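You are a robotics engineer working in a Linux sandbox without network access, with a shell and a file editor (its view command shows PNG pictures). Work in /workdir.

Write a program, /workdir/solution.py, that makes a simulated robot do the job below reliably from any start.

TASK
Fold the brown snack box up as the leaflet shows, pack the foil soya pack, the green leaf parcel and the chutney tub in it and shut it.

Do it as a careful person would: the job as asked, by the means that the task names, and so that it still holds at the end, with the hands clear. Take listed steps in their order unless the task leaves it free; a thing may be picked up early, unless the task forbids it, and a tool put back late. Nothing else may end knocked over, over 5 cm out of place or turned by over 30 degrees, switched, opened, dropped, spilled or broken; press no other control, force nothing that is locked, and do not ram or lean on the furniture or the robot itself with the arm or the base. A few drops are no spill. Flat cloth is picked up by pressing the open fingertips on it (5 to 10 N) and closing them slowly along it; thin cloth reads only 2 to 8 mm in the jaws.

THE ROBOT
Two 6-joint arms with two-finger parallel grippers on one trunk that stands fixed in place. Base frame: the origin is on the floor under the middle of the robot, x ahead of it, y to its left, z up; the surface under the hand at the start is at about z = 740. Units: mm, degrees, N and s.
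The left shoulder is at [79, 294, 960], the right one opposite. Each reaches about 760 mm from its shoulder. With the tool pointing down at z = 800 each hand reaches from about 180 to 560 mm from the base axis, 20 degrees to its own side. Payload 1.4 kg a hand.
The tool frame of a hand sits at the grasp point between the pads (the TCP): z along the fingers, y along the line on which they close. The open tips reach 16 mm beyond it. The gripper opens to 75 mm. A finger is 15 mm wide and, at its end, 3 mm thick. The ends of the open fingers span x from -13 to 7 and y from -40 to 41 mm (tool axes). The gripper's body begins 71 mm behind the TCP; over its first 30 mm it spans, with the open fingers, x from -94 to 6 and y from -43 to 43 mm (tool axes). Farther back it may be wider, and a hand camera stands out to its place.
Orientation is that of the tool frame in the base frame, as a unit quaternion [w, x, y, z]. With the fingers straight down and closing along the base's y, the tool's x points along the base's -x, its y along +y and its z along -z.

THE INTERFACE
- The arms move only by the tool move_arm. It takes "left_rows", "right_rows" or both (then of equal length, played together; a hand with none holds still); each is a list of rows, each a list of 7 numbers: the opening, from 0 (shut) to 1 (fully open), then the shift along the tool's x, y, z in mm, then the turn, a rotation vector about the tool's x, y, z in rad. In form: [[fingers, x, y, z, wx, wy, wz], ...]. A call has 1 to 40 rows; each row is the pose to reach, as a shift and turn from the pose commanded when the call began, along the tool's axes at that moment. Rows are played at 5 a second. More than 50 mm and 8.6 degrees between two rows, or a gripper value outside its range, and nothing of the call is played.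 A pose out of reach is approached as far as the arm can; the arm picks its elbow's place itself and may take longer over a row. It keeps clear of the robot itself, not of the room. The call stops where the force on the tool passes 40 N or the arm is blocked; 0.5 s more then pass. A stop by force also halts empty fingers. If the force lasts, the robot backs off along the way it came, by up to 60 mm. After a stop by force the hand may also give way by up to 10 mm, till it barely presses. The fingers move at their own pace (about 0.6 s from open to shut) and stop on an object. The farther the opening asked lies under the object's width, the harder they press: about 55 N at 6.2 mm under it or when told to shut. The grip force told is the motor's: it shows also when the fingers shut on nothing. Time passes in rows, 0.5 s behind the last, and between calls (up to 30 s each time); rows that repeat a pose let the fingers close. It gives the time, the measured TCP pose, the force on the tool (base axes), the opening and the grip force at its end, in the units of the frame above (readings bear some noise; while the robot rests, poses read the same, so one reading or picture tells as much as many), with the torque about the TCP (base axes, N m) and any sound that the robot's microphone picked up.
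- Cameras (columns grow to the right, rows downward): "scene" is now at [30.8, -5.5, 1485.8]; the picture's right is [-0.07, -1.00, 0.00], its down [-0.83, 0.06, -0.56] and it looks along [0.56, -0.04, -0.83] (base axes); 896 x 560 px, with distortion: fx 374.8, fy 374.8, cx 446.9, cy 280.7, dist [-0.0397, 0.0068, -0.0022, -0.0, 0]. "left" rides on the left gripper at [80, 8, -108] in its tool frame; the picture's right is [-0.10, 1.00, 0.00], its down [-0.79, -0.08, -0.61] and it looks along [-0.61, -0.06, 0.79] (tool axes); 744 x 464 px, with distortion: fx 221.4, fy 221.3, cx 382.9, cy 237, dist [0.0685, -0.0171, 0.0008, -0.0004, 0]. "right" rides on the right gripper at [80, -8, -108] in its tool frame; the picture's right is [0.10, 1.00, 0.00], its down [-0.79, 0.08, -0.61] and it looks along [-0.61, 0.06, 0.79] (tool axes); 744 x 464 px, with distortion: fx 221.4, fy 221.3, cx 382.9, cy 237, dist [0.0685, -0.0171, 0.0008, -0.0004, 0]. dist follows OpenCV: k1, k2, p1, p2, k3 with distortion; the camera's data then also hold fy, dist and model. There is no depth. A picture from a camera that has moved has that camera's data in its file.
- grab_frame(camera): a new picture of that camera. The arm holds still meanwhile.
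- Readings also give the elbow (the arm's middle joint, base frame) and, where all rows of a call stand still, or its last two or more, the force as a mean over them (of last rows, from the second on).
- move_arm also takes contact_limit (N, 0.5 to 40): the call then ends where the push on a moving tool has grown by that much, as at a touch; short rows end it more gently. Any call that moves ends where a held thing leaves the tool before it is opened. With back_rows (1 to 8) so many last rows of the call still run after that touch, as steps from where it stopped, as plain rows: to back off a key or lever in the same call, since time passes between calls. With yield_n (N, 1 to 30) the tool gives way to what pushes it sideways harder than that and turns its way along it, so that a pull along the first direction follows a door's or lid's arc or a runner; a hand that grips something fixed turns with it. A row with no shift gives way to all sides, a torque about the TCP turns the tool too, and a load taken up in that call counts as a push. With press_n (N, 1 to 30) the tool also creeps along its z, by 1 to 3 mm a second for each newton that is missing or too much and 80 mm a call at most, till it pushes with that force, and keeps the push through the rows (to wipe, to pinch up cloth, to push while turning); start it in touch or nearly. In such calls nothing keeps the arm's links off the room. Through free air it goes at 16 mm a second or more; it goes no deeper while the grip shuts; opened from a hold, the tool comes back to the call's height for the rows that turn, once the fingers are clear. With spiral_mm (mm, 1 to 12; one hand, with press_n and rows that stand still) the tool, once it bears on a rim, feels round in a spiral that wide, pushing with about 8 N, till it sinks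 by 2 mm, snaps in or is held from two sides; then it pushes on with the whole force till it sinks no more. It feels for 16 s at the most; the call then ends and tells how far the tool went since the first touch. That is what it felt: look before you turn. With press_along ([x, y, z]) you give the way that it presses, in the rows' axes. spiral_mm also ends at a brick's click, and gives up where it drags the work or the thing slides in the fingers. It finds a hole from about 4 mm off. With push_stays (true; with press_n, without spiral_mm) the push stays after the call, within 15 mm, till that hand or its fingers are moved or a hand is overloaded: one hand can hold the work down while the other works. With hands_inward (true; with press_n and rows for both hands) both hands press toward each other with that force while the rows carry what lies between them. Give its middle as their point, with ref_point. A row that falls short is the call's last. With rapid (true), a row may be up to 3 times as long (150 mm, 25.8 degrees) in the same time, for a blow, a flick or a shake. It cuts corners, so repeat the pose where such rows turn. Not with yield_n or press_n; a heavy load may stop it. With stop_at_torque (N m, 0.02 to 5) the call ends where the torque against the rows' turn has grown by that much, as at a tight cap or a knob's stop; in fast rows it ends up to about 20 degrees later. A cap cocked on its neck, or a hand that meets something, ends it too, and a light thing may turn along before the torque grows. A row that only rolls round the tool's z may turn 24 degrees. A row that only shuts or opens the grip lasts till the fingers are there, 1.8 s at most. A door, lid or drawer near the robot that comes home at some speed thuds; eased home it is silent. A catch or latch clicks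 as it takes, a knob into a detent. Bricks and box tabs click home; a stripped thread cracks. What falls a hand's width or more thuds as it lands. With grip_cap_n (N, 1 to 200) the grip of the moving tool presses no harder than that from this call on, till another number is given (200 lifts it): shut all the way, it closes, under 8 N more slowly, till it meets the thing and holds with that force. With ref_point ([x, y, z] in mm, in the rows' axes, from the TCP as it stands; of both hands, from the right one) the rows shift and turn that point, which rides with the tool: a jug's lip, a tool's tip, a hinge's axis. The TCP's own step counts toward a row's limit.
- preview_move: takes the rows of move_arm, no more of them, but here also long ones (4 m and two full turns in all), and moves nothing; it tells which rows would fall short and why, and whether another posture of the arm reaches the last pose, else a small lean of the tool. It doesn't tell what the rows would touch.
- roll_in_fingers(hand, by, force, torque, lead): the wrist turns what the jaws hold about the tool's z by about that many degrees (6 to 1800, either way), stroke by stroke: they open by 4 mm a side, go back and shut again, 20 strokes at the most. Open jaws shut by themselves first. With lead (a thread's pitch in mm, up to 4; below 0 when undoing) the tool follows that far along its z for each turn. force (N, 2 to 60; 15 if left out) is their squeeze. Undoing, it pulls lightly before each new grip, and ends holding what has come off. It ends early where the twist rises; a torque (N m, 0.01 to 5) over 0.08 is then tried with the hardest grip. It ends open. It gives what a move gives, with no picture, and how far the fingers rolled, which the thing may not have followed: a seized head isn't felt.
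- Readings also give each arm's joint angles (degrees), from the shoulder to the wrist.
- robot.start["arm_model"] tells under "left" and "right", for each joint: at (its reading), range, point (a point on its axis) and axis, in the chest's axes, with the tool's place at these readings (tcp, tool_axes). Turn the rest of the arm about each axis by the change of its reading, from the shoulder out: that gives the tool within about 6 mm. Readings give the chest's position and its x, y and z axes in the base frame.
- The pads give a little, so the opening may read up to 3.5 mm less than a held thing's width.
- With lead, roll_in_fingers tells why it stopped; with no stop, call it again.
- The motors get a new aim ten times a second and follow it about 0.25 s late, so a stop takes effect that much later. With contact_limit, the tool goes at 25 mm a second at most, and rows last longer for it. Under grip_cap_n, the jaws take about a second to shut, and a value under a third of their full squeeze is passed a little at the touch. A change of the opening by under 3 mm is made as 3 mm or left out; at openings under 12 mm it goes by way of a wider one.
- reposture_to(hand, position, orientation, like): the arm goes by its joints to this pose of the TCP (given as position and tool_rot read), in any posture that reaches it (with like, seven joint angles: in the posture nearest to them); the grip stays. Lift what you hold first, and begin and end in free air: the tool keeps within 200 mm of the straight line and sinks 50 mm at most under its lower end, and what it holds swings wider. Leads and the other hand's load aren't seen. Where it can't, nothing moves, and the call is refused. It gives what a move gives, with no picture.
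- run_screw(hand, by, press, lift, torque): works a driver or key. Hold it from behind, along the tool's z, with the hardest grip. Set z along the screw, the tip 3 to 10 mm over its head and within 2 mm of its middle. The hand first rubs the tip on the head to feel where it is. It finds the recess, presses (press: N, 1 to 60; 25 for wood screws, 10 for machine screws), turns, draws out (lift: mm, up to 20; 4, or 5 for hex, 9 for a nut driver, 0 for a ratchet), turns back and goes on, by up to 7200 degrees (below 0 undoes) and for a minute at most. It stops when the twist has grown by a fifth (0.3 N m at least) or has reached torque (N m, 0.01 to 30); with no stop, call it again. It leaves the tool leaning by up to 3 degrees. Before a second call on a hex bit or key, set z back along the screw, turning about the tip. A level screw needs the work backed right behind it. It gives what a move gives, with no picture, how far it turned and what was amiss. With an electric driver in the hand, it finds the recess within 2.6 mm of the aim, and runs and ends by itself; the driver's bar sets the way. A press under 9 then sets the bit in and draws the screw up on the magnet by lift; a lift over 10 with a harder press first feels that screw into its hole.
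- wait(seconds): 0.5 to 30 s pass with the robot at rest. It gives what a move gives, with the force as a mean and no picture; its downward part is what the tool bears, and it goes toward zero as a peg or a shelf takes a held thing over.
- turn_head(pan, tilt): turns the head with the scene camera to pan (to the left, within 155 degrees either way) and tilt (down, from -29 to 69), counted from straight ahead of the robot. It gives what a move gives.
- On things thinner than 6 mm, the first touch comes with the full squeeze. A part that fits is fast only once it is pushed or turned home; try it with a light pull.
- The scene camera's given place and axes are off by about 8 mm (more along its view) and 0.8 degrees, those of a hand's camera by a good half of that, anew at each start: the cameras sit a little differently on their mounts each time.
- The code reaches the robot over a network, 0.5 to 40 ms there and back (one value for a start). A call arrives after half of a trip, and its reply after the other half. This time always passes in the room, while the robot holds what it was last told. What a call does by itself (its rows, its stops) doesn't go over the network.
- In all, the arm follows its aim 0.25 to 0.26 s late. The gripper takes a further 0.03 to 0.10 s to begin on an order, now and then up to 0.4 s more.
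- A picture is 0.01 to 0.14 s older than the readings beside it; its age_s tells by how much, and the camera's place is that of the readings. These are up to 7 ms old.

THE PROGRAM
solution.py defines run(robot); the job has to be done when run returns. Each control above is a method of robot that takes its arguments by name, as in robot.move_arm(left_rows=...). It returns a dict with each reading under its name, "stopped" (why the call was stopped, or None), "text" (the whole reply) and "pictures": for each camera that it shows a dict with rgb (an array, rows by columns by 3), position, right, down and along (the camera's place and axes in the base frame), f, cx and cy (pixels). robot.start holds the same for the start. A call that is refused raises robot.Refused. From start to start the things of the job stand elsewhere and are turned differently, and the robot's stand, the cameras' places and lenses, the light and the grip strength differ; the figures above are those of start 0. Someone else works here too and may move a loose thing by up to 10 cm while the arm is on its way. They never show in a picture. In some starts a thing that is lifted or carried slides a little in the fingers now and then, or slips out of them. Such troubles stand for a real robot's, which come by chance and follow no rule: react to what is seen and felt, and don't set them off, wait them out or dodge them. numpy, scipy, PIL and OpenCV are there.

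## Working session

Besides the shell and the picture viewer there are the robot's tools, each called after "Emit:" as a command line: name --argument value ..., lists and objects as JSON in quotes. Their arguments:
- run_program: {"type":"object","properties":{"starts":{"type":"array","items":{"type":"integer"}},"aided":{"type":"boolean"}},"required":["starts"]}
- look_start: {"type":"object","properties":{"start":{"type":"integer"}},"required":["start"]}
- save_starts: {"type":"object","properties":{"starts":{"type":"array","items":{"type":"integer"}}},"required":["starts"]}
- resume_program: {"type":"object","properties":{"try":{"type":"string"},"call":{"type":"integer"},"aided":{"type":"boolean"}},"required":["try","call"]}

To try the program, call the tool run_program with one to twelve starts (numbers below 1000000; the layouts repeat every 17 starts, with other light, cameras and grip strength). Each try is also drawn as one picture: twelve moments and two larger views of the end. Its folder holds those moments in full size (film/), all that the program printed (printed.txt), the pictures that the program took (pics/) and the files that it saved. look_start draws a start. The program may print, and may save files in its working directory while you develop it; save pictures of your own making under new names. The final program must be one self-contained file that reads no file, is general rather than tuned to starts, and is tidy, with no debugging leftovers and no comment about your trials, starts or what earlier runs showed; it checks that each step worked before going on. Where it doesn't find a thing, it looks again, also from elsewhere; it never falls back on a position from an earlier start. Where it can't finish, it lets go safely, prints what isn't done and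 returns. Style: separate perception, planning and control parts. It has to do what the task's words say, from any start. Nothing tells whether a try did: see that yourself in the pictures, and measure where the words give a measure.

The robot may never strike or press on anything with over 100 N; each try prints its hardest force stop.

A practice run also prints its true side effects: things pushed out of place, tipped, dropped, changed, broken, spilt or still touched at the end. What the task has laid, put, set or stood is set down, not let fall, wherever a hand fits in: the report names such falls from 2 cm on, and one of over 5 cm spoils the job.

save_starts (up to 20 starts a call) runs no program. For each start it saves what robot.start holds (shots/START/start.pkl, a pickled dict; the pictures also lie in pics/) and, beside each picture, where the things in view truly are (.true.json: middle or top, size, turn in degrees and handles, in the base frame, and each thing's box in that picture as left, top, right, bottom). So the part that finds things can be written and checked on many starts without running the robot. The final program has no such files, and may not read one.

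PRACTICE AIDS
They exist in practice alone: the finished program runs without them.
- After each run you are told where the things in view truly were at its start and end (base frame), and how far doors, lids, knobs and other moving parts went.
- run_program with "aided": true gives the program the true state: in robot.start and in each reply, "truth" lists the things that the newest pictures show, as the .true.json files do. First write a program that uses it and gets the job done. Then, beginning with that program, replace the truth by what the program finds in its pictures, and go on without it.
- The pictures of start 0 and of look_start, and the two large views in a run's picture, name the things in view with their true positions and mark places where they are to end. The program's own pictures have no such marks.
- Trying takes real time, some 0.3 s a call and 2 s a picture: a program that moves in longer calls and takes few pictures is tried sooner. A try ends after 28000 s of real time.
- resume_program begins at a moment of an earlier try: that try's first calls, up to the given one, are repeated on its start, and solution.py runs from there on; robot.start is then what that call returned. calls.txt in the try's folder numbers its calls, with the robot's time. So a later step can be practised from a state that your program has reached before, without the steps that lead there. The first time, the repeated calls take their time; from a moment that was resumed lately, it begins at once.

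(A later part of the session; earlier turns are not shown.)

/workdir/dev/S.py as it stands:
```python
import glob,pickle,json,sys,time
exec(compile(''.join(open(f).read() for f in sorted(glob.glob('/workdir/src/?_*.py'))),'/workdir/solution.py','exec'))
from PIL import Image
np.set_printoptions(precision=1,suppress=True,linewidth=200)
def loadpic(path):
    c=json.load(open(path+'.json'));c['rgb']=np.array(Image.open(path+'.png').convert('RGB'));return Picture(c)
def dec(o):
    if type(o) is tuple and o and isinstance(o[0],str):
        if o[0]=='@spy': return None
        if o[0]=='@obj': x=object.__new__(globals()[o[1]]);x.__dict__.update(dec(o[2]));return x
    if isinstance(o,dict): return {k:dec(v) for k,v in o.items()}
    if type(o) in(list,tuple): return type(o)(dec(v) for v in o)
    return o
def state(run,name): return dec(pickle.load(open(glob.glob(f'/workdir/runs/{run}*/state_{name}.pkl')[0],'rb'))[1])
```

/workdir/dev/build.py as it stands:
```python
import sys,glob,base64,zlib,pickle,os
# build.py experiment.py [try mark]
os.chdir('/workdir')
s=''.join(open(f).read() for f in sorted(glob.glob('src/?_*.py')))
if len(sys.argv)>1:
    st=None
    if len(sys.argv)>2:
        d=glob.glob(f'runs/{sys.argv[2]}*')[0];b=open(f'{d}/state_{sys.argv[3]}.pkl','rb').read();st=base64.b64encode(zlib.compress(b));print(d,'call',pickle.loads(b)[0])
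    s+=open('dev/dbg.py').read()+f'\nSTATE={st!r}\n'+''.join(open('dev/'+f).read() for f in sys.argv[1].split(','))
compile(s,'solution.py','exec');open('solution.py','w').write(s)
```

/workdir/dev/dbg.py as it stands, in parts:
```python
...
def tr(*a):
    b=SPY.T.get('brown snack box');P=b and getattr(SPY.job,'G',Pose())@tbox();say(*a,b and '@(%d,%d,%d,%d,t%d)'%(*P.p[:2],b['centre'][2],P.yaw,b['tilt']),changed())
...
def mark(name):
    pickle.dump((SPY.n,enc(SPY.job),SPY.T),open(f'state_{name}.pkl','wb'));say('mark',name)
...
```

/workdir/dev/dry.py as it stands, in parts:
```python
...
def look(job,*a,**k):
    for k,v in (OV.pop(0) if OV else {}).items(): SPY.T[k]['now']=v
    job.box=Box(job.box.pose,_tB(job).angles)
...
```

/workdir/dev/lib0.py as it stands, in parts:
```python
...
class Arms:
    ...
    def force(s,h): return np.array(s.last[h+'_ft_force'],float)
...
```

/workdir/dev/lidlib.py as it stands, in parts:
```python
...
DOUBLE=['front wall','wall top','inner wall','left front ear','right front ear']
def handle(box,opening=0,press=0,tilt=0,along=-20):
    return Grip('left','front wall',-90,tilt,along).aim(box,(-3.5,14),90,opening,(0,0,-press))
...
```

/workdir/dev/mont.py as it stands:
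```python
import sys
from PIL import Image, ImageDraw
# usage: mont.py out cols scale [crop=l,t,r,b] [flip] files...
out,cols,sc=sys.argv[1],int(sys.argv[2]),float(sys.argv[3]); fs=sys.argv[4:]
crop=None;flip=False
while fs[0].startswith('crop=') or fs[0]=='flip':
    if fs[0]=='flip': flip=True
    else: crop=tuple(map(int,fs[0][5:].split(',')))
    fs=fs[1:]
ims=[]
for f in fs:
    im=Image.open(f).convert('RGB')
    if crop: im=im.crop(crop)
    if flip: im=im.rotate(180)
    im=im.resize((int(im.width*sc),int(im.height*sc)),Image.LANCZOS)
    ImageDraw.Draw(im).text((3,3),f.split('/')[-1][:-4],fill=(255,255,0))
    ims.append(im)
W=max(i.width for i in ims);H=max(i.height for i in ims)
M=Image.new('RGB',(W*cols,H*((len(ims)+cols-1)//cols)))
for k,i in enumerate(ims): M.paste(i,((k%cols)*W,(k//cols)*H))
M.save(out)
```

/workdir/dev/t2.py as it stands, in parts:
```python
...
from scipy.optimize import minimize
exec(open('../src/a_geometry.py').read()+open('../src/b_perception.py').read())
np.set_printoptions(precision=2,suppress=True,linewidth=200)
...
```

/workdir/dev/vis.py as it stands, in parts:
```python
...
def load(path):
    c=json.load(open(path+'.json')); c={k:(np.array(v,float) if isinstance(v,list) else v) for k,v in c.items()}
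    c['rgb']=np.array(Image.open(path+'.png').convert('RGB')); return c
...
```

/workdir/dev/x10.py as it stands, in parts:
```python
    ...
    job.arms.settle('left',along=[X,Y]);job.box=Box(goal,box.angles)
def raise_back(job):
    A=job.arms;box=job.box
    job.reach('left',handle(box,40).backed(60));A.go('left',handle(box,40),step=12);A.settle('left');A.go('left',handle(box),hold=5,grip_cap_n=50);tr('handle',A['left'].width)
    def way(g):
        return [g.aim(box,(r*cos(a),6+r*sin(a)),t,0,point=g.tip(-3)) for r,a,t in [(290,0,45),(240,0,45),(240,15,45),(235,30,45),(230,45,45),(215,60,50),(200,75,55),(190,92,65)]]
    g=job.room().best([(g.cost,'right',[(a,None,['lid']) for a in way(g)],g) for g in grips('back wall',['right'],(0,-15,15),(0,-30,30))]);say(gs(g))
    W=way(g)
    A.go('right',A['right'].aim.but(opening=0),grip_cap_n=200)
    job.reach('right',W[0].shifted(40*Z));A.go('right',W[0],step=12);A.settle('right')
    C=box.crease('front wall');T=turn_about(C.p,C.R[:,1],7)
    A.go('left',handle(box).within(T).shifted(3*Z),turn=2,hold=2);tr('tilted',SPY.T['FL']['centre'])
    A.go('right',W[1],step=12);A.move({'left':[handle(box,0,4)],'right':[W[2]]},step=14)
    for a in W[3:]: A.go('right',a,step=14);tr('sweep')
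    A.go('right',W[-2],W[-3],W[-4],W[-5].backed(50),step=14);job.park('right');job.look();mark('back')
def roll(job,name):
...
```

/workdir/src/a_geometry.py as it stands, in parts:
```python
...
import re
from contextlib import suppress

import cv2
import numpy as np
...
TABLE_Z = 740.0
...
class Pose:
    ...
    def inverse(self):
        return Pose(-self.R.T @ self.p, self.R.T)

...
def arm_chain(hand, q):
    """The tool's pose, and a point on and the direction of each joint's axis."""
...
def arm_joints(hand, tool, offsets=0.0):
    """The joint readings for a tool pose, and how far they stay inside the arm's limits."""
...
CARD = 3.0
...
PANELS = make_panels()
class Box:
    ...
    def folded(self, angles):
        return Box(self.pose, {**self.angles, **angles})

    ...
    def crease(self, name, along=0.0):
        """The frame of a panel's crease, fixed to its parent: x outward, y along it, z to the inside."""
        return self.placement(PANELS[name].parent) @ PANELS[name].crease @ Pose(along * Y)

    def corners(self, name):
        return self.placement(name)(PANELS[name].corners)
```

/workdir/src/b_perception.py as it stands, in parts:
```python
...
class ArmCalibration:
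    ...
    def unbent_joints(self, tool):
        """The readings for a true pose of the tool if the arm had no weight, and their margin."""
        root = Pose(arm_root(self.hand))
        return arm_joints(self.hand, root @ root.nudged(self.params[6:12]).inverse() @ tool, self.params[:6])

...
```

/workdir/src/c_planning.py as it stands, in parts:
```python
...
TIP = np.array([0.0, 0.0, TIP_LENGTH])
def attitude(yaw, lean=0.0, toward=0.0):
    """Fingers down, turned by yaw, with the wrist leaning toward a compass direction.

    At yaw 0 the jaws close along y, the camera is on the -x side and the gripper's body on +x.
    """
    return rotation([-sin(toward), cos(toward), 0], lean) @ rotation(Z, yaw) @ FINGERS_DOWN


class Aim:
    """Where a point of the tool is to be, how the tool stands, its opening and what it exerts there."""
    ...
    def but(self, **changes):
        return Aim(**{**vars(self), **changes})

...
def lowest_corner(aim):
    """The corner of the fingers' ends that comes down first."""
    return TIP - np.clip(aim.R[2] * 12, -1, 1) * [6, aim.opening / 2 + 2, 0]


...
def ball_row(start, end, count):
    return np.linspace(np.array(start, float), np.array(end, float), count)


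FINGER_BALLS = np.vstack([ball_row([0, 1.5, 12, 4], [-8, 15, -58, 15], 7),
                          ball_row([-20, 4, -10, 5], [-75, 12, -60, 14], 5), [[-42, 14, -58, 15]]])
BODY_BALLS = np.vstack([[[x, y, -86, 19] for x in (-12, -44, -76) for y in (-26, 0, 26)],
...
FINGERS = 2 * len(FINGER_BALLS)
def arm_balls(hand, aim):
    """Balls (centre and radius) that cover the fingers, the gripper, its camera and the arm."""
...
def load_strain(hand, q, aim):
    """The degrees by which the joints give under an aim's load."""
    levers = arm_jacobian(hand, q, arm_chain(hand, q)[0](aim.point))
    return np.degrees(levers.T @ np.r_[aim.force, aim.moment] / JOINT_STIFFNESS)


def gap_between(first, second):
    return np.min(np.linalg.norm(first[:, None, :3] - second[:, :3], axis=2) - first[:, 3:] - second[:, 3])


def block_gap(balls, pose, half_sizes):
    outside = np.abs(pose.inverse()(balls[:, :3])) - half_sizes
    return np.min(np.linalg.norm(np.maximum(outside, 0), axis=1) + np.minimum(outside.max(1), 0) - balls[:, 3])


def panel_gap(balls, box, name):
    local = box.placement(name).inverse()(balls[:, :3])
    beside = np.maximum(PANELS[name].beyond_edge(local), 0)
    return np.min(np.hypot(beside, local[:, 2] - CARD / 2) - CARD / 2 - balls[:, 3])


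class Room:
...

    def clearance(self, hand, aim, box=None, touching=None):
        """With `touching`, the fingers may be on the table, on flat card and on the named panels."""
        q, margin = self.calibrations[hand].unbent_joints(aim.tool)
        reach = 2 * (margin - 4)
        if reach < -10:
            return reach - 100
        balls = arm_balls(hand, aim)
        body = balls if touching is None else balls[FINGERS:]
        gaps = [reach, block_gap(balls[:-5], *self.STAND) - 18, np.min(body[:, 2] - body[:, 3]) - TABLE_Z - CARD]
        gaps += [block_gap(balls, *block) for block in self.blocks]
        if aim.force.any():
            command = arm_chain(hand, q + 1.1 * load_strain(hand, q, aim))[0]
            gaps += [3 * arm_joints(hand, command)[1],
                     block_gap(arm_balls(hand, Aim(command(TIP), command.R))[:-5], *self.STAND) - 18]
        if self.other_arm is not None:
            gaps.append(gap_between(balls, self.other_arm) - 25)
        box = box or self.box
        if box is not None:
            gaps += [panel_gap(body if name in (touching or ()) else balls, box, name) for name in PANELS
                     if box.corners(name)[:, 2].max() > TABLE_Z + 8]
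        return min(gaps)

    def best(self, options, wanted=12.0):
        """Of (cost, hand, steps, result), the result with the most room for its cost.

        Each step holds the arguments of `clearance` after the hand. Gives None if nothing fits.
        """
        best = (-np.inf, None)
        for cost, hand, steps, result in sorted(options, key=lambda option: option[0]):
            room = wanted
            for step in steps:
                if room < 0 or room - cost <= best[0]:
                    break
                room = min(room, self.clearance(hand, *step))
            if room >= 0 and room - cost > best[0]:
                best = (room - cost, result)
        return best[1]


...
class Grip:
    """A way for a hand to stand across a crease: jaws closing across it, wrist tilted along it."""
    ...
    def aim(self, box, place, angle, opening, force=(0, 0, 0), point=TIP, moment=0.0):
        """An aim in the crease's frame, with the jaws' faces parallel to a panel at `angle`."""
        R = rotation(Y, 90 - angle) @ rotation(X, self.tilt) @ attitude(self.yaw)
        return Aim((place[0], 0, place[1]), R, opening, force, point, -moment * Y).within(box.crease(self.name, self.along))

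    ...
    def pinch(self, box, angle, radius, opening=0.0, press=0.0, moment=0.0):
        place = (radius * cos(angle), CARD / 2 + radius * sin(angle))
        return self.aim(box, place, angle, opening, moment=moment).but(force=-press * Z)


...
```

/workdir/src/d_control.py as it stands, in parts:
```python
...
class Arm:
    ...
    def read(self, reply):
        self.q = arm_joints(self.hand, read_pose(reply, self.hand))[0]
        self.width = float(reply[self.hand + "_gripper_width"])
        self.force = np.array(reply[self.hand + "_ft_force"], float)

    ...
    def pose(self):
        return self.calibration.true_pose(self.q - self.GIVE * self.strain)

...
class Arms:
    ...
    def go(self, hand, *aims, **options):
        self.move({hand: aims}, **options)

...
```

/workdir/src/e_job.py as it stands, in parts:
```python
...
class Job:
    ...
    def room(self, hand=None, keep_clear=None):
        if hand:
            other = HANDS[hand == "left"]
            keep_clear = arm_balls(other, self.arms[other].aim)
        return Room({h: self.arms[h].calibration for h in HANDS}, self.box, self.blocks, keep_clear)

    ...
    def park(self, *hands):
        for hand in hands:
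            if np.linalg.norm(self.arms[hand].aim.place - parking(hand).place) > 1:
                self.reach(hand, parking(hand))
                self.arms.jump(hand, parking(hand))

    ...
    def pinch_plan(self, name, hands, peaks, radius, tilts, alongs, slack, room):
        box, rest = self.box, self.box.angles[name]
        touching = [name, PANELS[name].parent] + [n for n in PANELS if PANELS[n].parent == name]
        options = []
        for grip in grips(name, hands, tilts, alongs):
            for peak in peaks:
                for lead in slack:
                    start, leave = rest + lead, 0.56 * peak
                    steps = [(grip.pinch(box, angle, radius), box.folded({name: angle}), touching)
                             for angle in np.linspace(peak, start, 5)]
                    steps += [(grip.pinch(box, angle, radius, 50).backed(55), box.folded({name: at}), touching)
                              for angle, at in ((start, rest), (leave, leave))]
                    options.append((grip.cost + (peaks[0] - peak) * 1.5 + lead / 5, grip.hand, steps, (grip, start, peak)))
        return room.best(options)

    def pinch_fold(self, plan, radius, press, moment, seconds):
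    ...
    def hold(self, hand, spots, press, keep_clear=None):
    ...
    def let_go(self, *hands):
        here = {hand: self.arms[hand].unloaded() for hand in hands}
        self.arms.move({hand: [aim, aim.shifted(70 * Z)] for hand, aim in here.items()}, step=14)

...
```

```bash
cd /workdir/dev; cat lg.py; python - <<'E'
import pickle,glob
L=pickle.load(open(glob.glob('../runs/051*/log.pkl')[0],'rb'))
for n,k,r in L:
    T={t['name'][16:]:t for t in r.get('truth',[])}
    print(n,k,r.get('t'),[T[a]['now'] if a in T else None for a in('back wall','lid','lid flap','left back ear','right back ear')],r['right_ft_force'],r['left_ft_force'])
E
ls ../runs/051*/pics ../runs/051*/film
```

```text
import sys,pickle,glob
d=glob.glob(f'/workdir/runs/{sys.argv[1]}*')[0]; h=sys.argv[2]; a,b=int(sys.argv[3]),int(sys.argv[4])
for n,k,r in pickle.load(open(d+'/log.pkl','rb')):
    if a<=n<=b and h+'_position' in r: print(n,k[:4],r['t'],r[h+'_position'],r[h+'_ft_force'],r[h+'_gripper_width'],r[h+'_grip_force'],r[h+'_joint angles'])
277 move_arm 539.8 [-0.0, 0.0, 0.0, 79.0, 83.0] [0.1, 1.3, 1.5] [-7.0, 4.5, 0.7]
278 move_arm 541.3 [-0.0, 0.0, 0.0, 79.0, 83.0] [-0.2, 1.6, 0.6] [-0.6, 0.2, 0.4]
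279 move_arm 542.0 [-0.0, 0.0, 0.0, 79.0, 83.0] [0.6, 0.8, 1.4] [-3.1, 2.5, 0.2]
280 move_arm 542.9 [-0.0, 0.0, 0.0, 79.0, 83.0] [-0.1, 0.3, 0.3] [-6.8, 3.9, 0.1]
281 move_arm 543.6 [-0.0, 0.0, 0.0, 79.0, 83.0] [0.5, 1.1, 0.2] [-2.7, 1.8, 0.8]
282 move_arm 544.3 [-0.0, 0.0, 0.0, 79.0, 83.0] [0.4, 0.7, 0.5] [2.5, -1.4, 0.0]
283 move_arm 545.0 [-0.0, 0.0, 0.0, 79.0, 83.0] [-0.1, 1.1, 0.9] [2.0, -1.6, -0.1]
284 move_arm 547.6 [-0.0, 0.0, 0.0, 79.0, 83.0] [0.7, 0.0, 0.4] [1.7, -0.7, 0.0]
285 move_arm 549.0 [-0.0, -0.0, 0.0, 79.0, 83.0] [1.0, 0.7, 0.8] [1.5, -0.5, 0.1]
286 move_arm 552.0 [None, -0.0, 0.0, 79.0, 83.0] [-3.5, 3.2, 1.6] [4.8, -3.1, -1.6]
287 move_arm 553.3 [None, -0.0, 0.0, 79.0, 83.0] [-0.7, -0.2, 1.3] [-1.0, 0.2, -0.2]
288 move_arm 555.0 [None, -1.0, 0.0, 79.0, 83.0] [-1.0, 2.3, 0.9] [3.8, -2.5, -1.2]
289 move_arm 556.5 [None, -1.0, 0.0, 79.0, 83.0] [1.2, -2.4, -2.1] [3.9, -1.5, -0.7]
290 move_arm 558.4 [None, 11.1, 1.7, 79.1, 83.0] [-0.9, -0.4, -1.5] [1.9, 0.5, 2.1]
291 move_arm 559.9 [None, 20.2, 2.7, 79.5, 83.0] [1.2, -2.2, -2.6] [-1.1, 0.9, 2.2]
292 move_arm 561.4 [None, 34.1, 2.7, 79.7, 83.0] [1.9, -2.4, -1.0] [-1.4, 2.0, 2.5]
293 move_arm 562.9 [None, 52.2, 2.6, 79.8, 83.0] [0.0, -1.0, -2.7] [-1.8, 2.2, 1.4]
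294 move_arm 564.4 [None, 70.4, 2.4, 79.9, 83.0] [-1.4, -1.8, -1.4] [-1.1, 1.2, 2.0]
295 move_arm 565.9 [None, 89.8, 2.4, 79.9, 83.0] [-4.0, -1.8, -1.7] [-1.7, 1.7, 1.2]
296 move_arm 570.7 [None, 34.2, 1.4, 79.9, 83.0] [-2.0, 2.5, -0.8] [-0.9, 1.2, 1.3]
297 move_arm 572.8 [1.5, 34.2, 1.4, 79.9, 83.0] [1.8, -0.9, 0.5] [-0.9, 2.6, 1.9]
298 reposture_to 573.5 [1.5, 34.2, 1.4, 79.9, 83.0] [-0.5, -0.1, 0.3] [-1.4, 1.2, 1.4]
../runs/051_start6/film:
00_519s.png
01_519s.png
02_536s.png
03_536s.png
04_566s.png
05_566s.png
06_574s.png
07_574s.png
08_581s.png
09_581s.png
10_583s.png
11_583s.png

../runs/051_start6/pics:
321_scene.json
321_scene.png
345_scene.json
345_scene.png
346_left.json
346_left.png
354_scene.json
354_scene.png
355_left.json
355_left.pngTraceback (most recent call last):
  File "<stdin>", line 5, in <module>
KeyError: 'right_ft_force'
```

```bash
cd /workdir/dev; python - <<'E'
s=open('x10.py').read()
s=s.replace("""tr('handle',A['left'].width)
""","""A.go('left',handle(box,0,4))
    for name in ('left back ear','right back ear'):
        down = -np.sign(job.box.crease(name).R[2, 1])
        plan = job.pinch_plan(name, ['right'], (162, 155, 145, 135), 40, [down * tilt for tilt in (90, 75, 105, 60)], (-8 * down,), (0, 20), job.room('right'))
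        job.pinch_fold(plan, 40, 0, 0.1, 15)
    mark('ears');box=job.box
""")
open('x10.py','w').write(s)
E
python build.py lidlib.py,x10.py 050 locked; python dry.py LBE=90 RBE=90 BW=50 , LW=88 , RW=88 , FL=90
```

```text
runs/050_start6 call 276
282 pinch right left back ear y90 t-105 a8 99.0 162
290 pinch right right back ear y90 t105 a-8 83.0 162
298 mark ears
298 right back wall y90 t0 a0
313 mark back
313 [11. 30. 12. 11. 30. 11. 42. 11. 39. 11. 11. 11. 43. 31.]
332 mark left_wing
332 [11. 33. 30. 11. 31. 11. 37. 11. 29. 11. 10. 11. 21. 17.]
351 mark right_wing
351 [11. 54. 35. 11. 57. 11. 57. 11. 56. 11.  7. 11. 57. 39.]
370 mark flap
370 mark end
```

Emit:
resume_program --try "050_start6" --call 276 --aided true

```text
start 6: the program ran to its end; ended at 652 s after 58 calls; force stops 0; side effects: snack box front is still touched; snack box inner is still touched; snack box right dust is still touched; picture: runs/052_start6/film.png
truly, at the start (base frame, mm): brown snack box middle [414.0, -35.0, 741.0], turned 146.0 degrees; foil soya pack middle [343.0, 250.0, 750.0], turned 120.0 degrees; brown snack box inside top [413.0, -37.0, 743.0], turned 146.0 degrees; green leaf parcel middle [519.0, 263.0, 750.0], turned 127.0 degrees; chutney tub middle [639.0, 199.0, 750.0], turned -158.0 degrees; brown snack box right back ear middle [254.0, -69.0, 741.0], turned to 0.0 degrees (shut 90.0, open 0.0); brown snack box right side middle [321.0, 29.0, 741.0], turned to 0.0 degrees (shut 90.0, open 0.0); brown snack box back wall middle [347.0, -133.0, 741.0], turned to -0.0 degrees (shut 90.0, open 0.0); brown snack box right lid wing middle [197.0, -171.0, 741.0], turned to 0.0 degrees (shut 90.0, open 0.0); brown snack box right front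 ear middle [387.0, 126.0, 741.0], turned to -0.0 degrees (shut 90.0, open 0.0); brown snack box lid middle [284.0, -226.0, 741.0], turned to -0.0 degrees (shut 90.0, open 0.0); brown snack box left back ear middle [441.0, -196.0, 741.0], turned to 0.0 degrees (shut 90.0, open 0.0); brown snack box front wall middle [481.0, 62.0, 741.0], turned to -0.0 degrees (shut 90.0, open 0.0); brown snack box left side middle [507.0, -99.0, 741.0], turned to -0.0 degrees (shut 90.0, open 0.0); brown snack box left lid wing middle [366.0, -287.0, 741.0], turned to 0.0 degrees (shut 90.0, open 0.0); brown snack box wall top middle [498.0, 87.0, 741.0], turned to -0.0 degrees (shut 90.0, open 0.0)
truly, at the end (base frame, mm): brown snack box middle [390.0, -14.0, 752.0], turned 155.0 degrees; foil soya pack middle [410.0, 276.0, 750.0], turned 120.0 degrees; brown snack box inside top [390.0, -16.0, 754.0], turned 155.0 degrees; green leaf parcel middle [519.0, 263.0, 750.0], turned 127.0 degrees; chutney tub middle [639.0, 199.0, 750.0], turned -158.0 degrees; brown snack box front wall middle [427.0, 68.0, 784.0], turned to 90.4 degrees (shut 90.0, open 0.0); brown snack box inner wall middle [424.0, 62.0, 784.0], turned to 98.9 degrees (shut 90.0, open 0.0); brown snack box wall top middle [423.0, 64.0, 810.0], turned to 81.6 degrees (shut 90.0, open 0.0); brown snack box left front ear middle [478.0, 41.0, 788.0], turned to 90.0 degrees (shut 90.0, open 0.0); brown snack box right front ear middle [374.0, 90.0, 779.0], turned to 89.9 degrees (shut 90.0, open 0.0); brown snack box left side middle [467.0, -52.0, 785.0], turned to 88.9 degrees (shut 90.0, open 0.0); brown snack box right side middle [310.0, 23.0, 773.0], turned to 89.3 degrees (shut 90.0, open 0.0); brown snack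 box lid flap middle [256.0, -277.0, 875.0], turned to 1.4 degrees (shut 90.0, open 0.0); brown snack box left back ear middle [401.0, -122.0, 779.0], turned to 82.4 degrees (shut 90.0, open 0.0); brown snack box right back ear middle [299.0, -69.0, 771.0], turned to 90.5 degrees (shut 90.0, open 0.0); brown snack box back wall middle [340.0, -121.0, 750.0], turned to 6.7 degrees (shut 90.0, open 0.0)
truly, parts that move: brown snack box right back ear turns from 90 (shut) to 0 (open) degrees: 0 at the start, 0 to 161.6 on the way, 90.5 at the end; brown snack box right side turns from 90 (shut) to 0 (open) degrees: 0 at the start, 0 to 90 on the way, 89.3 at the end; brown snack box back wall turns from 90 (shut) to 0 (open) degrees: -0 at the start, -0.6 to 10.8 on the way, 6.7 at the end; brown snack box right lid wing turns from 90 (shut) to 0 (open) degrees: 0 at the start, 0 to 0 on the way, 0 at the end; brown snack box right front ear turns from 90 (shut) to 0 (open) degrees: -0 at the start, -0 to 89.9 on the way, 89.9 at the end; brown snack box lid turns from 90 (shut) to 0 (open) degrees: -0 at the start, -1 to 70.4 on the way, 35.5 at the end; brown snack box left back ear turns from 90 (shut) to 0 (open) degrees: 0 at the start, 0 to 135.1 on the way, 82.4 at the end; brown snack box front wall turns from 90 (shut) to 0 (open) degrees: -0 at the start, -0 to 90.4 on the way, 90.4 at the end
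```

```bash
bash /workdir/dev/L
```

```text
/workdir/runs/052_start6
283 pinch right left back ear y90 t-105 a8 99.0 162
286 gripped 2.3 @(398,-15,741,-8,t0) RS=90 LS=90 RFE=90 LFE=90 RBE=83 LBE=99 FW=90 WT=82 IW=98
287 peak [33.6  3.7  1.6] [ 2.6 -0.4  1.5] @(393,-4,741,-17,t0) LS=88 LBE=134
293 look @(404,-16,742,-10,t0) LBE=82
293 pinch right right back ear y90 t105 a-8 82.9 162
296 gripped 2.1 @(404,-16,742,-9,t0) 
297 peak [-0.2  2.7  0.1] [ 1.4 -1.1  0.8] @(404,-16,742,-9,t0) RBE=161
303 look @(404,-16,742,-9,t0) RBE=90
303 mark ears
303 right back wall y90 t0 a0
312 tilted [337.0, -353.0, 776.0] @(405,-9,755,-10,t6) 
315 sweep @(409,-6,743,-10,t1) LID=15 FL=2
316 sweep @(410,-6,743,-10,t1) LID=22
317 sweep @(410,-7,743,-10,t1) LID=36
318 sweep @(410,-7,743,-10,t1) LBE=85 LID=47
319 sweep @(410,-7,743,-10,t1) LID=70
324 look @(410,-8,743,-10,t1) LBE=82 BW=10 LID=26
324 mark back
324 [ 11.  28.  19.  11.  31.  11.  39.  11.  24.  11. -41.  11.  37.  55.]
333 look @(395,-3,753,-24,t5) BW=7 LID=35
334 ! right hand out of reach, approached as far as the arm can row 7 (row 7: joint 4 at its end (1 is at the shoulder); short by 8.0 mm and 2.0 degrees)
334 Stopped('right hand out of reach, approached as far as the arm can') ["experiment:for n in('left wing','right wing','flap'): roll(job,n)", "roll:job.reach('right',G[0].backed(40,opening=36));A.go('right',G", 'reach:self.arms.play({hand: plan_transit(hand, arm.aim, aim, self.', 'play:raise (Slipped if slipped else Stopped)(trouble)']
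334 end @(395,-3,752,-24,t5) 
334 mark end
```

```bash
cd /workdir/dev; python lg.py 052 right 283 297; python lg.py 052 left 281 289; ls ../runs/052*/film ../runs/052*/pics; grep -h "pinch\|peak" ../runs/035*/log.txt
```

```text
283 move 546.7 [209.7, -445.9, 986.0] [-0.6, 0.9, 0.3] 74.6 0.1 [-40.3, -6.7, 0.0, 109.2, 75.2, 90.9, -15.3]
284 move 550.5 [440.2, -117.3, 847.6] [-5.0, -1.1, -0.3] 71.5 0.1 [18.5, 56.8, 0.0, 54.3, 78.0, 80.4, 34.5]
285 move 552.0 [425.7, -111.3, 793.1] [2.3, 0.2, 0.7] 71.5 0.2 [19.7, 57.7, 0.0, 65.4, 66.2, 79.9, 35.6]
286 move 555.8 [424.3, -109.7, 790.0] [3.0, 0.7, 2.6] 2.3 35.3 [19.8, 58.1, 0.0, 65.6, 65.9, 79.4, 35.7]
287 move 559.6 [426.2, -87.7, 794.0] [2.6, -0.4, 1.5] 3.6 39.5 [18.6, 43.4, 0.0, 92.4, 43.2, 75.3, 84.7]
288 wait 575.1 [427.1, -87.1, 794.1] [-1.0, 0.8, 2.4] 4.4 38.6 [18.6, 43.3, 0.0, 92.7, 43.2, 75.4, 87.8]
289 move 578.0 [425.9, -117.3, 791.7] [-4.2, -2.5, -0.3] 2.3 31.9 [20.4, 59.4, 0.0, 62.3, 68.7, 82.1, 28.4]
290 move 580.0 [438.1, -121.6, 847.2] [-8.0, -2.5, -0.4] 30.4 0.0 [19.5, 59.0, 0.0, 50.2, 81.4, 82.4, 27.4]
294 move 584.0 [313.6, -94.9, 848.7] [2.4, 0.6, 0.3] 30.4 0.0 [38.7, 14.1, 0.0, 118.8, 36.1, 101.8, 54.7]
295 move 585.5 [327.3, -99.5, 795.9] [-0.5, 0.4, 1.1] 30.4 0.0 [36.9, 22.2, 0.0, 122.2, 24.0, 102.0, 53.2]
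296 move 588.0 [326.9, -100.1, 795.4] [0.3, -0.9, 0.9] 2.1 38.5 [36.7, 22.3, 0.0, 122.2, 24.0, 101.6, 52.7]
297 move 591.7 [310.5, -56.6, 797.1] [1.4, -1.1, 0.8] 2.1 39.0 [44.0, 23.7, 0.0, 120.0, 19.5, 85.1, -17.6]
281 move 543.5 [430.3, 65.8, 770.7] [-2.5, 1.8, 0.9] 39.8 0.1 [29.7, 63.9, 0.0, 56.0, 65.0, 88.4, 20.2]
282 move 546.0 [430.4, 66.2, 770.9] [-1.7, -0.3, 0.7] 8.6 43.3 [29.7, 64.0, 0.0, 55.8, 65.3, 88.4, 20.2]
283 move 546.7 [430.8, 66.2, 770.8] [2.7, -2.5, 4.1] 8.6 42.9 [29.7, 63.9, 0.0, 56.0, 65.0, 88.5, 20.2]
284 move 550.5 [430.7, 66.2, 770.6] [-0.8, 0.8, 4.4] 8.6 42.7 [29.7, 64.0, 0.0, 55.9, 65.1, 88.4, 20.2]
285 move 552.0 [430.7, 66.2, 770.5] [-0.1, -0.5, 4.6] 8.6 42.9 [29.7, 64.0, 0.0, 55.9, 65.1, 88.4, 20.2]
286 move 555.8 [430.7, 66.0, 770.5] [-1.4, -0.1, 4.6] 8.6 42.6 [29.7, 64.0, 0.0, 55.9, 65.0, 88.3, 20.1]
287 move 559.6 [437.5, 70.2, 770.1] [1.9, 1.3, 7.4] 9.1 46.1 [29.7, 63.9, 0.0, 55.7, 64.0, 89.3, 14.1]
288 wait 575.1 [439.7, 70.3, 769.8] [2.1, -0.1, 4.5] 9.4 47.5 [29.7, 63.9, 0.0, 55.7, 63.7, 89.7, 14.0]
289 move 578.0 [437.6, 64.1, 770.0] [0.3, 0.2, 5.2] 8.6 42.4 [29.7, 63.9, 0.0, 55.7, 63.6, 89.0, 19.4]
../runs/052_start6/film:
00_536s.png
01_536s.png
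02_536s.png
03_575s.png
04_580s.png
05_612s.png
06_612s.png
07_612s.png
08_642s.png
09_650s.png
10_650s.png
11_652s.png

../runs/052_start6/pics:
322_scene.json
322_scene.png
338_scene.json
338_scene.png
339_left.json
339_left.png
340_right.json
340_right.png
349_scene.json
349_scene.png
350_left.json
350_left.png
351_right.json
351_right.png
371_scene.json
371_scene.png
372_left.json
372_left.png
380_scene.json
380_scene.png
381_left.json
381_left.png
170 pinch left left front ear y-90 t60 a-8 -6.5 145
176 peak [ 3.7 -4.2  6.7] [-5.9  5.5  0.8] @(391,-18,742,-1,t0) LFE=144
182 pinch left right front ear y-90 t-75 a8 1.6 162
188 peak [-0.2  2.4  0.1] [ 2.9 -4.3  1.3] @(391,-18,742,-1,t0) RFE=162
199 pinch right left back ear y90 t-90 a8 -6.5 162
203 peak [ 0.1 -2.3  1.3] [4.7 2.9 3. ] @(391,-18,742,-1,t0) LBE=159 FW=-2
208 pinch right right back ear y90 t75 a-8 1.4 162
212 peak [-0.4 -1.  -0.1] [2.8 3.7 4.2] @(390,-18,741,-1,t0) RBE=162 FW=-0
```

```bash
cd /workdir/dev; python - <<'E'
p='../src/c_planning.py';s=open(p).read()
s=s.replace("""FINGER_BALLS = np.vstack([ball_row([0, 1.5, 12, 4], [-8, 15, -58, 15], 7),
                          ball_row([-20, 4, -10, 5], [-75, 12, -60, 14], 5), [[-42, 14, -58, 15]]])""",
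"""FINGER_BALLS = np.vstack([ball_row([0, 1, 12, 4], [0, 2, -4, 5], 3), ball_row([-1, 4, -14, 7], [-9, 17, -58, 16], 4),
                          ball_row([-11, 2, 3, 3], [-19, 3, -8, 4], 2), ball_row([-27, 4, -20, 6], [-75, 12, -60, 14], 4),
                          [[-42, 16, -58, 15]]])""")
s=s.replace("""            gaps += [panel_gap(body if name in (touching or ()) else balls, box, name) for name in PANELS
""","""            if touching is not None:
                balls[:FINGERS, 3] -= 6
            gaps += [panel_gap(body if name in (touching or ()) else balls, box, name) for name in PANELS
""")
open(p,'w').write(s)
p='../src/e_job.py';s=open(p).read()
s=s.replace("touching = [name, PANELS[name].parent] + [n","touching = [name] + [n")
open(p,'w').write(s)
s=open('x10.py').read()
s=s.replace("job.look();mark('back')","job.look();mark('back');assert job.box.angles['back wall']>35")
open('x10.py','w').write(s)
E
python build.py lidlib.py,x10.py 050 locked; python dry.py LBE=90 RBE=90 BW=50 , LW=88 , RW=88 , FL=90
```

```text
runs/050_start6 call 276
282 pinch right left back ear y90 t-105 a8 99.0 162
290 pinch right right back ear y90 t105 a-8 83.0 162
298 mark ears
298 right back wall y90 t0 a0
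313 mark back
313 [17. 30. 12. 17. 30. 17. 42. 17. 45. 17. 17. 17. 47. 31.]
332 mark left_wing
332 [17. 39. 30. 17. 34. 17. 44. 17. 29. 17. 10. 17. 21. 17.]
351 mark right_wing
351 [17. 54. 35. 17. 57. 17. 57. 17. 56. 17.  7. 17. 57. 39.]
370 mark flap
370 mark end
```

```bash
cd /workdir/dev; cat > t9.py <<'E'
from S import *
j=state('050','locked');R=j.room()
for name,ts,al in(('left back ear',(-105,-90,-75),8),('right back ear',(105,90,75),-8)):
  for t in ts:
    g=Grip('right',name,90,t,al);o=[]
    for a in (90,120,134,150,162):
        b=j.box.folded({name:a});aim=g.pinch(b,a,40);B=arm_balls('right',aim)
        o.append((round(panel_gap(B[:FINGERS],b,PANELS[name].parent),1),round(panel_gap(B[FINGERS:],b,PANELS[name].parent)),round(R.clearance('right',aim,b,[name]))))
    print(name,t,[tuple(map(float,x)) for x in o], b.pose.R.T@aim.R[:,0], b.pose.inverse()(aim.place))
E
python t9.py; python mont.py ../pics/a.png 1 1.6 ../runs/052*/film/03_575s.png
```

```text
left back ear -105 [(3.6, 55.0, 10.0), (2.8, 50.0, 9.0), (2.6, 46.0, 9.0), (-0.3, 45.0, 6.0), (-3.5, 43.0, 2.0)] [-0.3  0.9  0.3] [ 74.  -50.   36.1]
left back ear -90 [(14.9, 64.0, 21.0), (12.3, 64.0, 18.0), (9.0, 64.0, 15.0), (4.6, 64.0, 11.0), (1.8, 64.0, 8.0)] [-0.3  1.  -0. ] [ 74.  -50.   36.1]
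left back ear -75 [(24.2, 75.0, 30.0), (19.4, 70.0, 25.0), (15.3, 66.0, 21.0), (9.9, 64.0, 16.0), (3.7, 64.0, 8.0)] [-0.3  0.9 -0.3] [ 74.  -50.   36.1]
right back ear 105 [(26.6, 67.0, 27.0), (20.6, 64.0, 27.0), (15.6, 63.0, 22.0), (9.0, 64.0, 15.0), (2.5, 64.0, 9.0)] [-0.3 -0.9 -0.3] [-74.6 -50.   36.3]
right back ear 90 [(33.6, 79.0, 40.0), (27.2, 70.0, 33.0), (20.9, 66.0, 27.0), (11.9, 64.0, 18.0), (4.2, 64.0, 10.0)] [-0.3 -1.  -0. ] [-74.6 -50.   36.3]
right back ear 75 [(35.5, 90.0, 30.0), (29.5, 74.0, 36.0), (23.3, 66.0, 29.0), (14.2, 56.0, 20.0), (5.7, 43.0, 12.0)] [-0.3 -0.9  0.3] [-74.6 -50.   36.3]
```

View /workdir/pics/a.png

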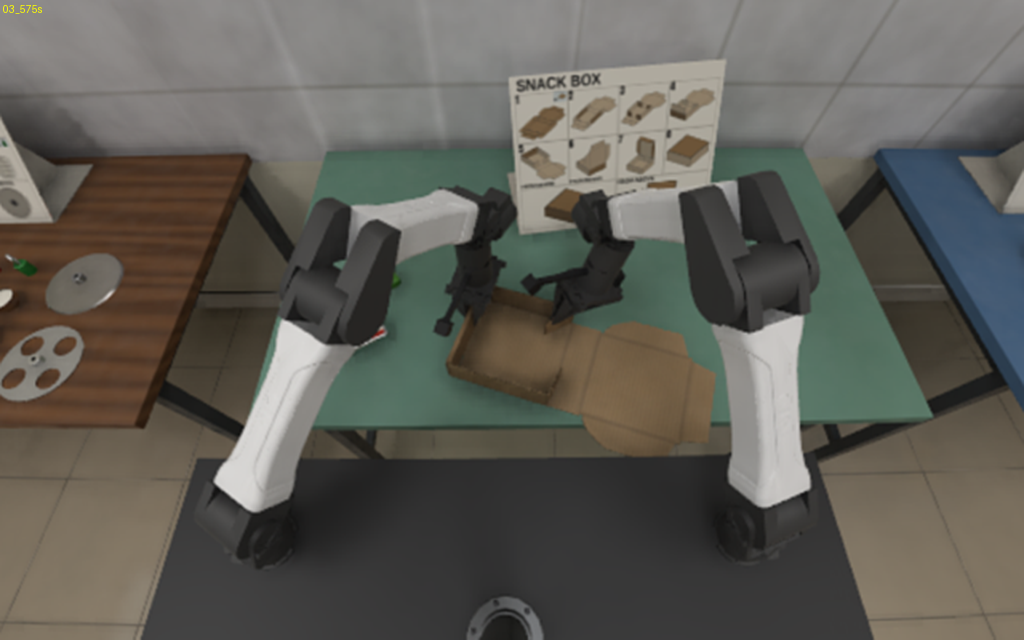

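```bash
cd /workdir/dev; sed -i 's/(90, 75, 105, 60)/(90, 75, 60)/' x10.py ../src/e_job.py; python build.py lidlib.py,x10.py 050 locked; python dry.py LBE=90 RBE=90 BW=50 , LW=88 , RW=88 , FL=90 | head -3
```

```text
runs/050_start6 call 276
282 pinch right left back ear y90 t-90 a8 79.0 145
290 pinch right right back ear y90 t90 a-8 83.0 145
298 mark ears
```

Emit:
resume_program --try "050_start6" --call 276 --aided true

```text
start 6: the program ran to its end; ended at 634 s after 43 calls; force stops 0; side effects: snack box front is still touched; snack box inner is still touched; picture: runs/053_start6/film.png
truly, at the start (base frame, mm): brown snack box middle [414.0, -35.0, 741.0], turned 146.0 degrees; foil soya pack middle [343.0, 250.0, 750.0], turned 120.0 degrees; brown snack box inside top [413.0, -37.0, 743.0], turned 146.0 degrees; green leaf parcel middle [519.0, 263.0, 750.0], turned 127.0 degrees; chutney tub middle [639.0, 199.0, 750.0], turned -158.0 degrees; brown snack box right back ear middle [254.0, -69.0, 741.0], turned to 0.0 degrees (shut 90.0, open 0.0); brown snack box right side middle [321.0, 29.0, 741.0], turned to 0.0 degrees (shut 90.0, open 0.0); brown snack box back wall middle [347.0, -133.0, 741.0], turned to -0.0 degrees (shut 90.0, open 0.0); brown snack box right lid wing middle [197.0, -171.0, 741.0], turned to 0.0 degrees (shut 90.0, open 0.0); brown snack box right front ear middle [387.0, 126.0, 741.0], turned to -0.0 degrees (shut 90.0, open 0.0); brown snack box lid middle [284.0, -226.0, 741.0], turned to -0.0 degrees (shut 90.0, open 0.0); brown snack box left back ear middle [441.0, -196.0, 741.0], turned to 0.0 degrees (shut 90.0, open 0.0); brown snack box front wall middle [481.0, 62.0, 741.0],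 turned to -0.0 degrees (shut 90.0, open 0.0); brown snack box left side middle [507.0, -99.0, 741.0], turned to -0.0 degrees (shut 90.0, open 0.0); brown snack box left lid wing middle [366.0, -287.0, 741.0], turned to 0.0 degrees (shut 90.0, open 0.0); brown snack box wall top middle [498.0, 87.0, 741.0], turned to -0.0 degrees (shut 90.0, open 0.0)
truly, at the end (base frame, mm): brown snack box middle [399.0, -19.0, 741.0], turned 171.0 degrees; foil soya pack middle [410.0, 276.0, 750.0], turned 120.0 degrees; brown snack box inside top [398.0, -20.0, 743.0], turned 171.0 degrees; green leaf parcel middle [519.0, 263.0, 750.0], turned 127.0 degrees; chutney tub middle [639.0, 199.0, 750.0], turned -158.0 degrees; brown snack box front wall middle [413.0, 72.0, 768.0], turned to 90.3 degrees (shut 90.0, open 0.0); brown snack box inner wall middle [412.0, 65.0, 769.0], turned to 98.0 degrees (shut 90.0, open 0.0); brown snack box wall top middle [413.0, 68.0, 795.0], turned to 82.5 degrees (shut 90.0, open 0.0); brown snack box left front ear middle [469.0, 59.0, 768.0], turned to 89.8 degrees (shut 90.0, open 0.0); brown snack box left side middle [484.0, -33.0, 768.0], turned to 89.5 degrees (shut 90.0, open 0.0); brown snack box right side middle [313.0, -5.0, 768.0], turned to 89.4 degrees (shut 90.0, open 0.0); brown snack box left back ear middle [441.0, -119.0, 768.0], turned to 81.8 degrees (shut 90.0, open 0.0); brown snack box right back ear middle [327.0, -101.0, 768.0], turned to 81.7 degrees (shut 90.0, open 0.0); brown snack box back wall middle [380.0, -135.0, 744.0], turned to 4.8 degrees (shut 90.0, open 0.0); brown snack box lid flap middle [351.0, -314.0, 865.0], turned to 1.4 degrees (shut 90.0, open 0.0); brown snack box right lid wing middle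 [263.0, -216.0, 801.0], turned to 0.0 degrees (shut 90.0, open 0.0)
truly, parts that move: brown snack box right back ear turns from 90 (shut) to 0 (open) degrees: 0 at the start, 0 to 145.6 on the way, 81.7 at the end; brown snack box right side turns from 90 (shut) to 0 (open) degrees: 0 at the start, 0 to 89.6 on the way, 89.4 at the end; brown snack box back wall turns from 90 (shut) to 0 (open) degrees: -0 at the start, -0.7 to 4.8 on the way, 4.8 at the end; brown snack box right lid wing turns from 90 (shut) to 0 (open) degrees: 0 at the start, 0 to 0 on the way, 0 at the end; brown snack box right front ear turns from 90 (shut) to 0 (open) degrees: -0 at the start, -0 to 89.9 on the way, 89.8 at the end; brown snack box lid turns from 90 (shut) to 0 (open) degrees: -0 at the start, -1 to 85.3 on the way, 32.6 at the end; brown snack box left back ear turns from 90 (shut) to 0 (open) degrees: 0 at the start, 0 to 144.9 on the way, 81.8 at the end; brown snack box front wall turns from 90 (shut) to 0 (open) degrees: -0 at the start, -0 to 90.4 on the way, 90.3 at the end
```

```bash
bash /workdir/dev/L
```

```text
/workdir/runs/053_start6
283 pinch right left back ear y90 t-90 a8 79.0 145
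286 gripped 2.3 @(398,-15,741,-8,t0) RS=90 LS=90 RFE=90 LFE=90 RBE=83 LBE=79 FW=90 WT=82 IW=98
287 peak [ 0.4 -2.2  1.6] [3.2 1.6 0. ] @(398,-15,742,-8,t0) LBE=145
293 look @(398,-15,742,-8,t0) LBE=81
293 pinch right right back ear y90 t90 a-8 82.9 145
296 gripped 2.1 @(398,-15,742,-8,t0) 
297 peak [ 1.8  1.1 -0. ] [-2.6 -2.8 -0.1] @(398,-15,742,-8,t0) RBE=145
303 look @(398,-15,742,-8,t0) RBE=82
303 mark ears
303 right back wall y90 t0 a0
307 tilted [340.0, -354.0, 773.0] @(401,-8,754,-8,t5) 
310 sweep @(403,-7,742,-8,t0) LID=18 FL=3
311 sweep @(403,-7,742,-8,t0) LID=30
312 sweep @(404,-8,742,-8,t0) LID=48
313 sweep @(404,-8,741,-8,t0) LID=66
314 sweep @(404,-8,741,-8,t0) LID=85
319 look @(404,-8,741,-8,t0) BW=5 LID=33
319 mark back
319 AssertionError() ['experiment:raise_back(job)', "raise_back:A.go('right',W[-2],W[-3],W[-4],W[-5].backed(50),step=14);job"]
319 end @(404,-8,741,-8,t0) 
319 mark end
```

```bash
cd /workdir/dev; python - <<'E'
p='../src/c_planning.py';s=open(p).read()
a=s.index("            if touching is not None:\n                balls[:FINGERS");b=s.index("        return min(gaps)\n\n    def best")
s=s[:a]+"""            for name in box.raised:
                gaps.append(panel_gap(body, box, name))
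                if touching is not None and name not in touching:
                    gaps.append(3 * panel_gap(balls[:FINGERS], box, name) + 8)
"""+s[b:]
open(p,'w').write(s)
p='../src/a_geometry.py';s=open(p).read()
s=s.replace("from contextlib import suppress\n","from contextlib import suppress\nfrom functools import cached_property\n")
s+='''
    @cached_property
    def raised(self):
        """The panels that do not lie flat on the table."""
        return [name for name in PANELS if self.corners(name)[:, 2].max() > TABLE_Z + 8]
'''
open(p,'w').write(s)
E
python build.py lidlib.py,x10.py 050 locked; python dry.py LBE=90 RBE=90 BW=50 , LW=88 , RW=88 , FL=90
```

```text
runs/050_start6 call 276
282 pinch right left back ear y90 t-90 a8 79.0 145
290 pinch right right back ear y90 t90 a-8 83.0 145
298 mark ears
298 right back wall y90 t0 a0
313 mark back
313 [31. 30. 12. 31. 30. 31. 42. 31. 63. 31. 21. 31. 47. 31.]
332 mark left_wing
332 [40. 45. 30. 40. 38. 40. 59. 40. 29. 40. 10. 40. 21. 17.]
351 mark right_wing
351 [40. 54. 35. 40. 57. 40. 57. 40. 56. 40.  7. 40. 57. 39.]
370 mark flap
370 mark end
```

```bash
cd /workdir/dev; sed -i 's/(90, 75, 60)\]/((90, 93, 96, 99) if "left" in name else (105,))]/' x10.py; python build.py lidlib.py,x10.py 050 locked; python dry.py LBE=90 RBE=90 BW=50 , LW=88 , RW=88 , FL=90 | head -2;  sed -i 's/(162, 155, 145, 135)/(162,)/' x10.py; python build.py lidlib.py,x10.py 050 locked; python dry.py LBE=90 RBE=90 BW=50 , LW=88 , RW=88 , FL=90 | head -2
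```

```text
runs/050_start6 call 276
282 pinch right left back ear y90 t-99 a8 79.0 145
290 pinch right right back ear y90 t105 a-8 83.0 162
runs/050_start6 call 276
282 TypeError('cannot unpack non-iterable NoneType object') ['experiment:raise_back(job)', 'raise_back:job.pinch_fold(plan, 40, 0, 0.1, 15)', 'pinch_fold:grip, start, peak = plan']
282 mark end
```

```bash
cd /workdir/dev; python - <<'E'
p='../src/c_planning.py';s=open(p).read()
a=s.index("    def clearance(self, hand, aim, box=None");b=s.index("    def best(self")
s=s[:a]+'''    def gaps(self, hand, aim, box=None, touching=None):
        """With `touching`, the fingers may be on the table, on flat card and on the named panels."""
        q, margin = self.calibrations[hand].unbent_joints(aim.tool)
        gaps = {"reach": 2 * (margin - 4)}
        if margin < -1:
            return {"reach": gaps["reach"] - 100}
        balls = arm_balls(hand, aim)
        body = balls if touching is None else balls[FINGERS:]
        gaps["stand"] = block_gap(balls[:-5], *self.STAND) - 18
        gaps["table"] = np.min(body[:, 2] - body[:, 3]) - TABLE_Z - CARD
        gaps["things"] = min((block_gap(balls, *block) for block in self.blocks), default=np.inf)
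        if aim.force.any():
            command = arm_chain(hand, q + 1.1 * load_strain(hand, q, aim))[0]
            gaps["command"] = min(3 * arm_joints(hand, command)[1],
                                  block_gap(arm_balls(hand, Aim(command(TIP), command.R))[:-5], *self.STAND) - 18)
        if self.other_arm is not None:
            gaps["other arm"] = gap_between(balls, self.other_arm) - 25
        box = box or self.box
        for name in box.raised if box else ():
            distances = panel_gaps(balls, box, name)
            gaps[name] = distances[-len(body):].min()
            if touching is not None and name not in touching:
                gaps[name] = min(gaps[name], 3 * distances[:FINGERS].min() + 8)
        return gaps

    def clearance(self, *step):
        return min(self.gaps(*step).values())

'''+s[b:]
s=s.replace("def panel_gap(balls","def panel_gaps(balls").replace("return np.min(np.hypot(beside, local[:, 2] - CARD / 2) - CARD / 2 - balls[:, 3])","return np.hypot(beside, local[:, 2] - CARD / 2) - CARD / 2 - balls[:, 3]")
open(p,'w').write(s)
open('S.py','a').write("def why(R,*step,n=2): return ' '.join(f'{k}:{v:.0f}' for k,v in sorted(R.gaps(*step).items(),key=lambda kv:kv[1])[:n])\n")
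E
cat > t9.py <<'E'
from S import *
exec(open('lidlib.py').read())
j=state('050','locked');R=j.room()
for al in (-20,20,45):
  R.other_arm=None;print(al,why(R,'left',handle(j.box,along=al),j.box,DOUBLE))
  R.other_arm=arm_balls('left',handle(j.box,along=al))
  for name,t,a0 in(('left back ear',-90,8),('left back ear',-97,8),('right back ear',105,-8)):
    g=Grip('right',name,90,t,a0)
    print('  ',name,t,[why(R,'right',g.pinch(j.box,a,40),j.box.folded({name:a}),[name],n=1) for a in (80,120,150,162)])
E
python t9.py
```

```text
-20 reach:31 inner wall:40
   left back ear -90 ['other arm:41', 'other arm:43', 'other arm:-7', 'other arm:-28']
   left back ear -97 ['left side:36', 'left side:33', 'other arm:1', 'other arm:-14']
   right back ear 105 ['stand:30', 'stand:32', 'other arm:17', 'right side:16']
20 inner wall:40 wall top:40
   left back ear -90 ['left side:51', 'other arm:32', 'other arm:-20', 'other arm:-39']
   left back ear -97 ['left side:36', 'left side:33', 'other arm:-15', 'other arm:-31']
   right back ear 105 ['stand:30', 'other arm:31', 'other arm:20', 'right side:16']
45 inner wall:40 wall top:40
   left back ear -90 ['left side:51', 'other arm:29', 'other arm:-32', 'other arm:-43']
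   left back ear -97 ['left side:36', 'other arm:27', 'other arm:-24', 'other arm:-33']
   right back ear 105 ['stand:30', 'other arm:26', 'other arm:10', 'other arm:10']
```

```bash
cd /workdir/dev; python - <<'E'
s=open('x10.py').read()
a=s.index("    for name in ('left back ear'");b=s.index("    def way(g)")
s=s[:a]+s[b:]
s=s.replace("def raise_back(job):","""def ears(job):
    P=[]
    for name in ('left back ear','right back ear'):
        down = -np.sign(job.box.crease(name).R[2, 1])
        P.append(job.pinch_plan(name, ['right'], (162,), 40, [down * tilt for tilt in ((93,) if "left" in name else (105,))], (-8 * down,), (0, 20), job.room()))
    job.hold('left',[(0,55),(-30,55)],15,np.vstack([arm_balls('right',p[0].pinch(job.box,a,40)) for p in P for a in(140,162)]))
    for p in P: job.pinch_fold(p, 40, 0, 0.1, 15)
    job.let_go('left');job.park('right');job.look();mark('ears')
def raise_back(job):""").replace("    raise_back(job)\n","    ears(job);raise_back(job)\n")
open('x10.py','w').write(s)
E
python build.py lidlib.py,x10.py 050 locked; python dry.py LBE=90 RBE=90 , BW=50 , LW=88 , RW=88 , FL=90 | head -4
```

```text
runs/050_start6 call 276
276 AttributeError("'NoneType' object has no attribute 'relaxed'") ['experiment:ears(job);raise_back(job)', "ears:job.hold('left',[(0,55),(-30,55)],15,np.vstack([arm_balls('r", 'hold:self.reach(hand, aim.relaxed().shifted(70 * Z))']
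276 mark end
```

```bash
cd /workdir/dev; cat > t9.py <<'E'
from S import *
exec(open('lidlib.py').read())
j=state('050','locked');R=j.room()
keep=np.vstack([arm_balls('right',Grip('right',name,90,t,a0).pinch(j.box,a,40)) for name,t,a0 in(('left back ear',-93,8),('right back ear',105,-8)) for a in (140,162)])
R.other_arm=keep
for lean in (20,35,45):
  for u in(0,-30):
    aim=Aim(j.box.pose((u,88,56)),attitude(82+180,lean,82),14,-12*Z);aim=aim.but(point=lowest_corner(aim))
    print(lean,u,why(R,'left',aim,j.box,DOUBLE))
E
python t9.py
```

```text
20 0 other arm:-42 reach:72
20 -30 other arm:-28 reach:81
35 0 other arm:-17 things:70
35 -30 other arm:-2 things:69
45 0 other arm:-1 things:43
45 -30 other arm:16 things:43
```

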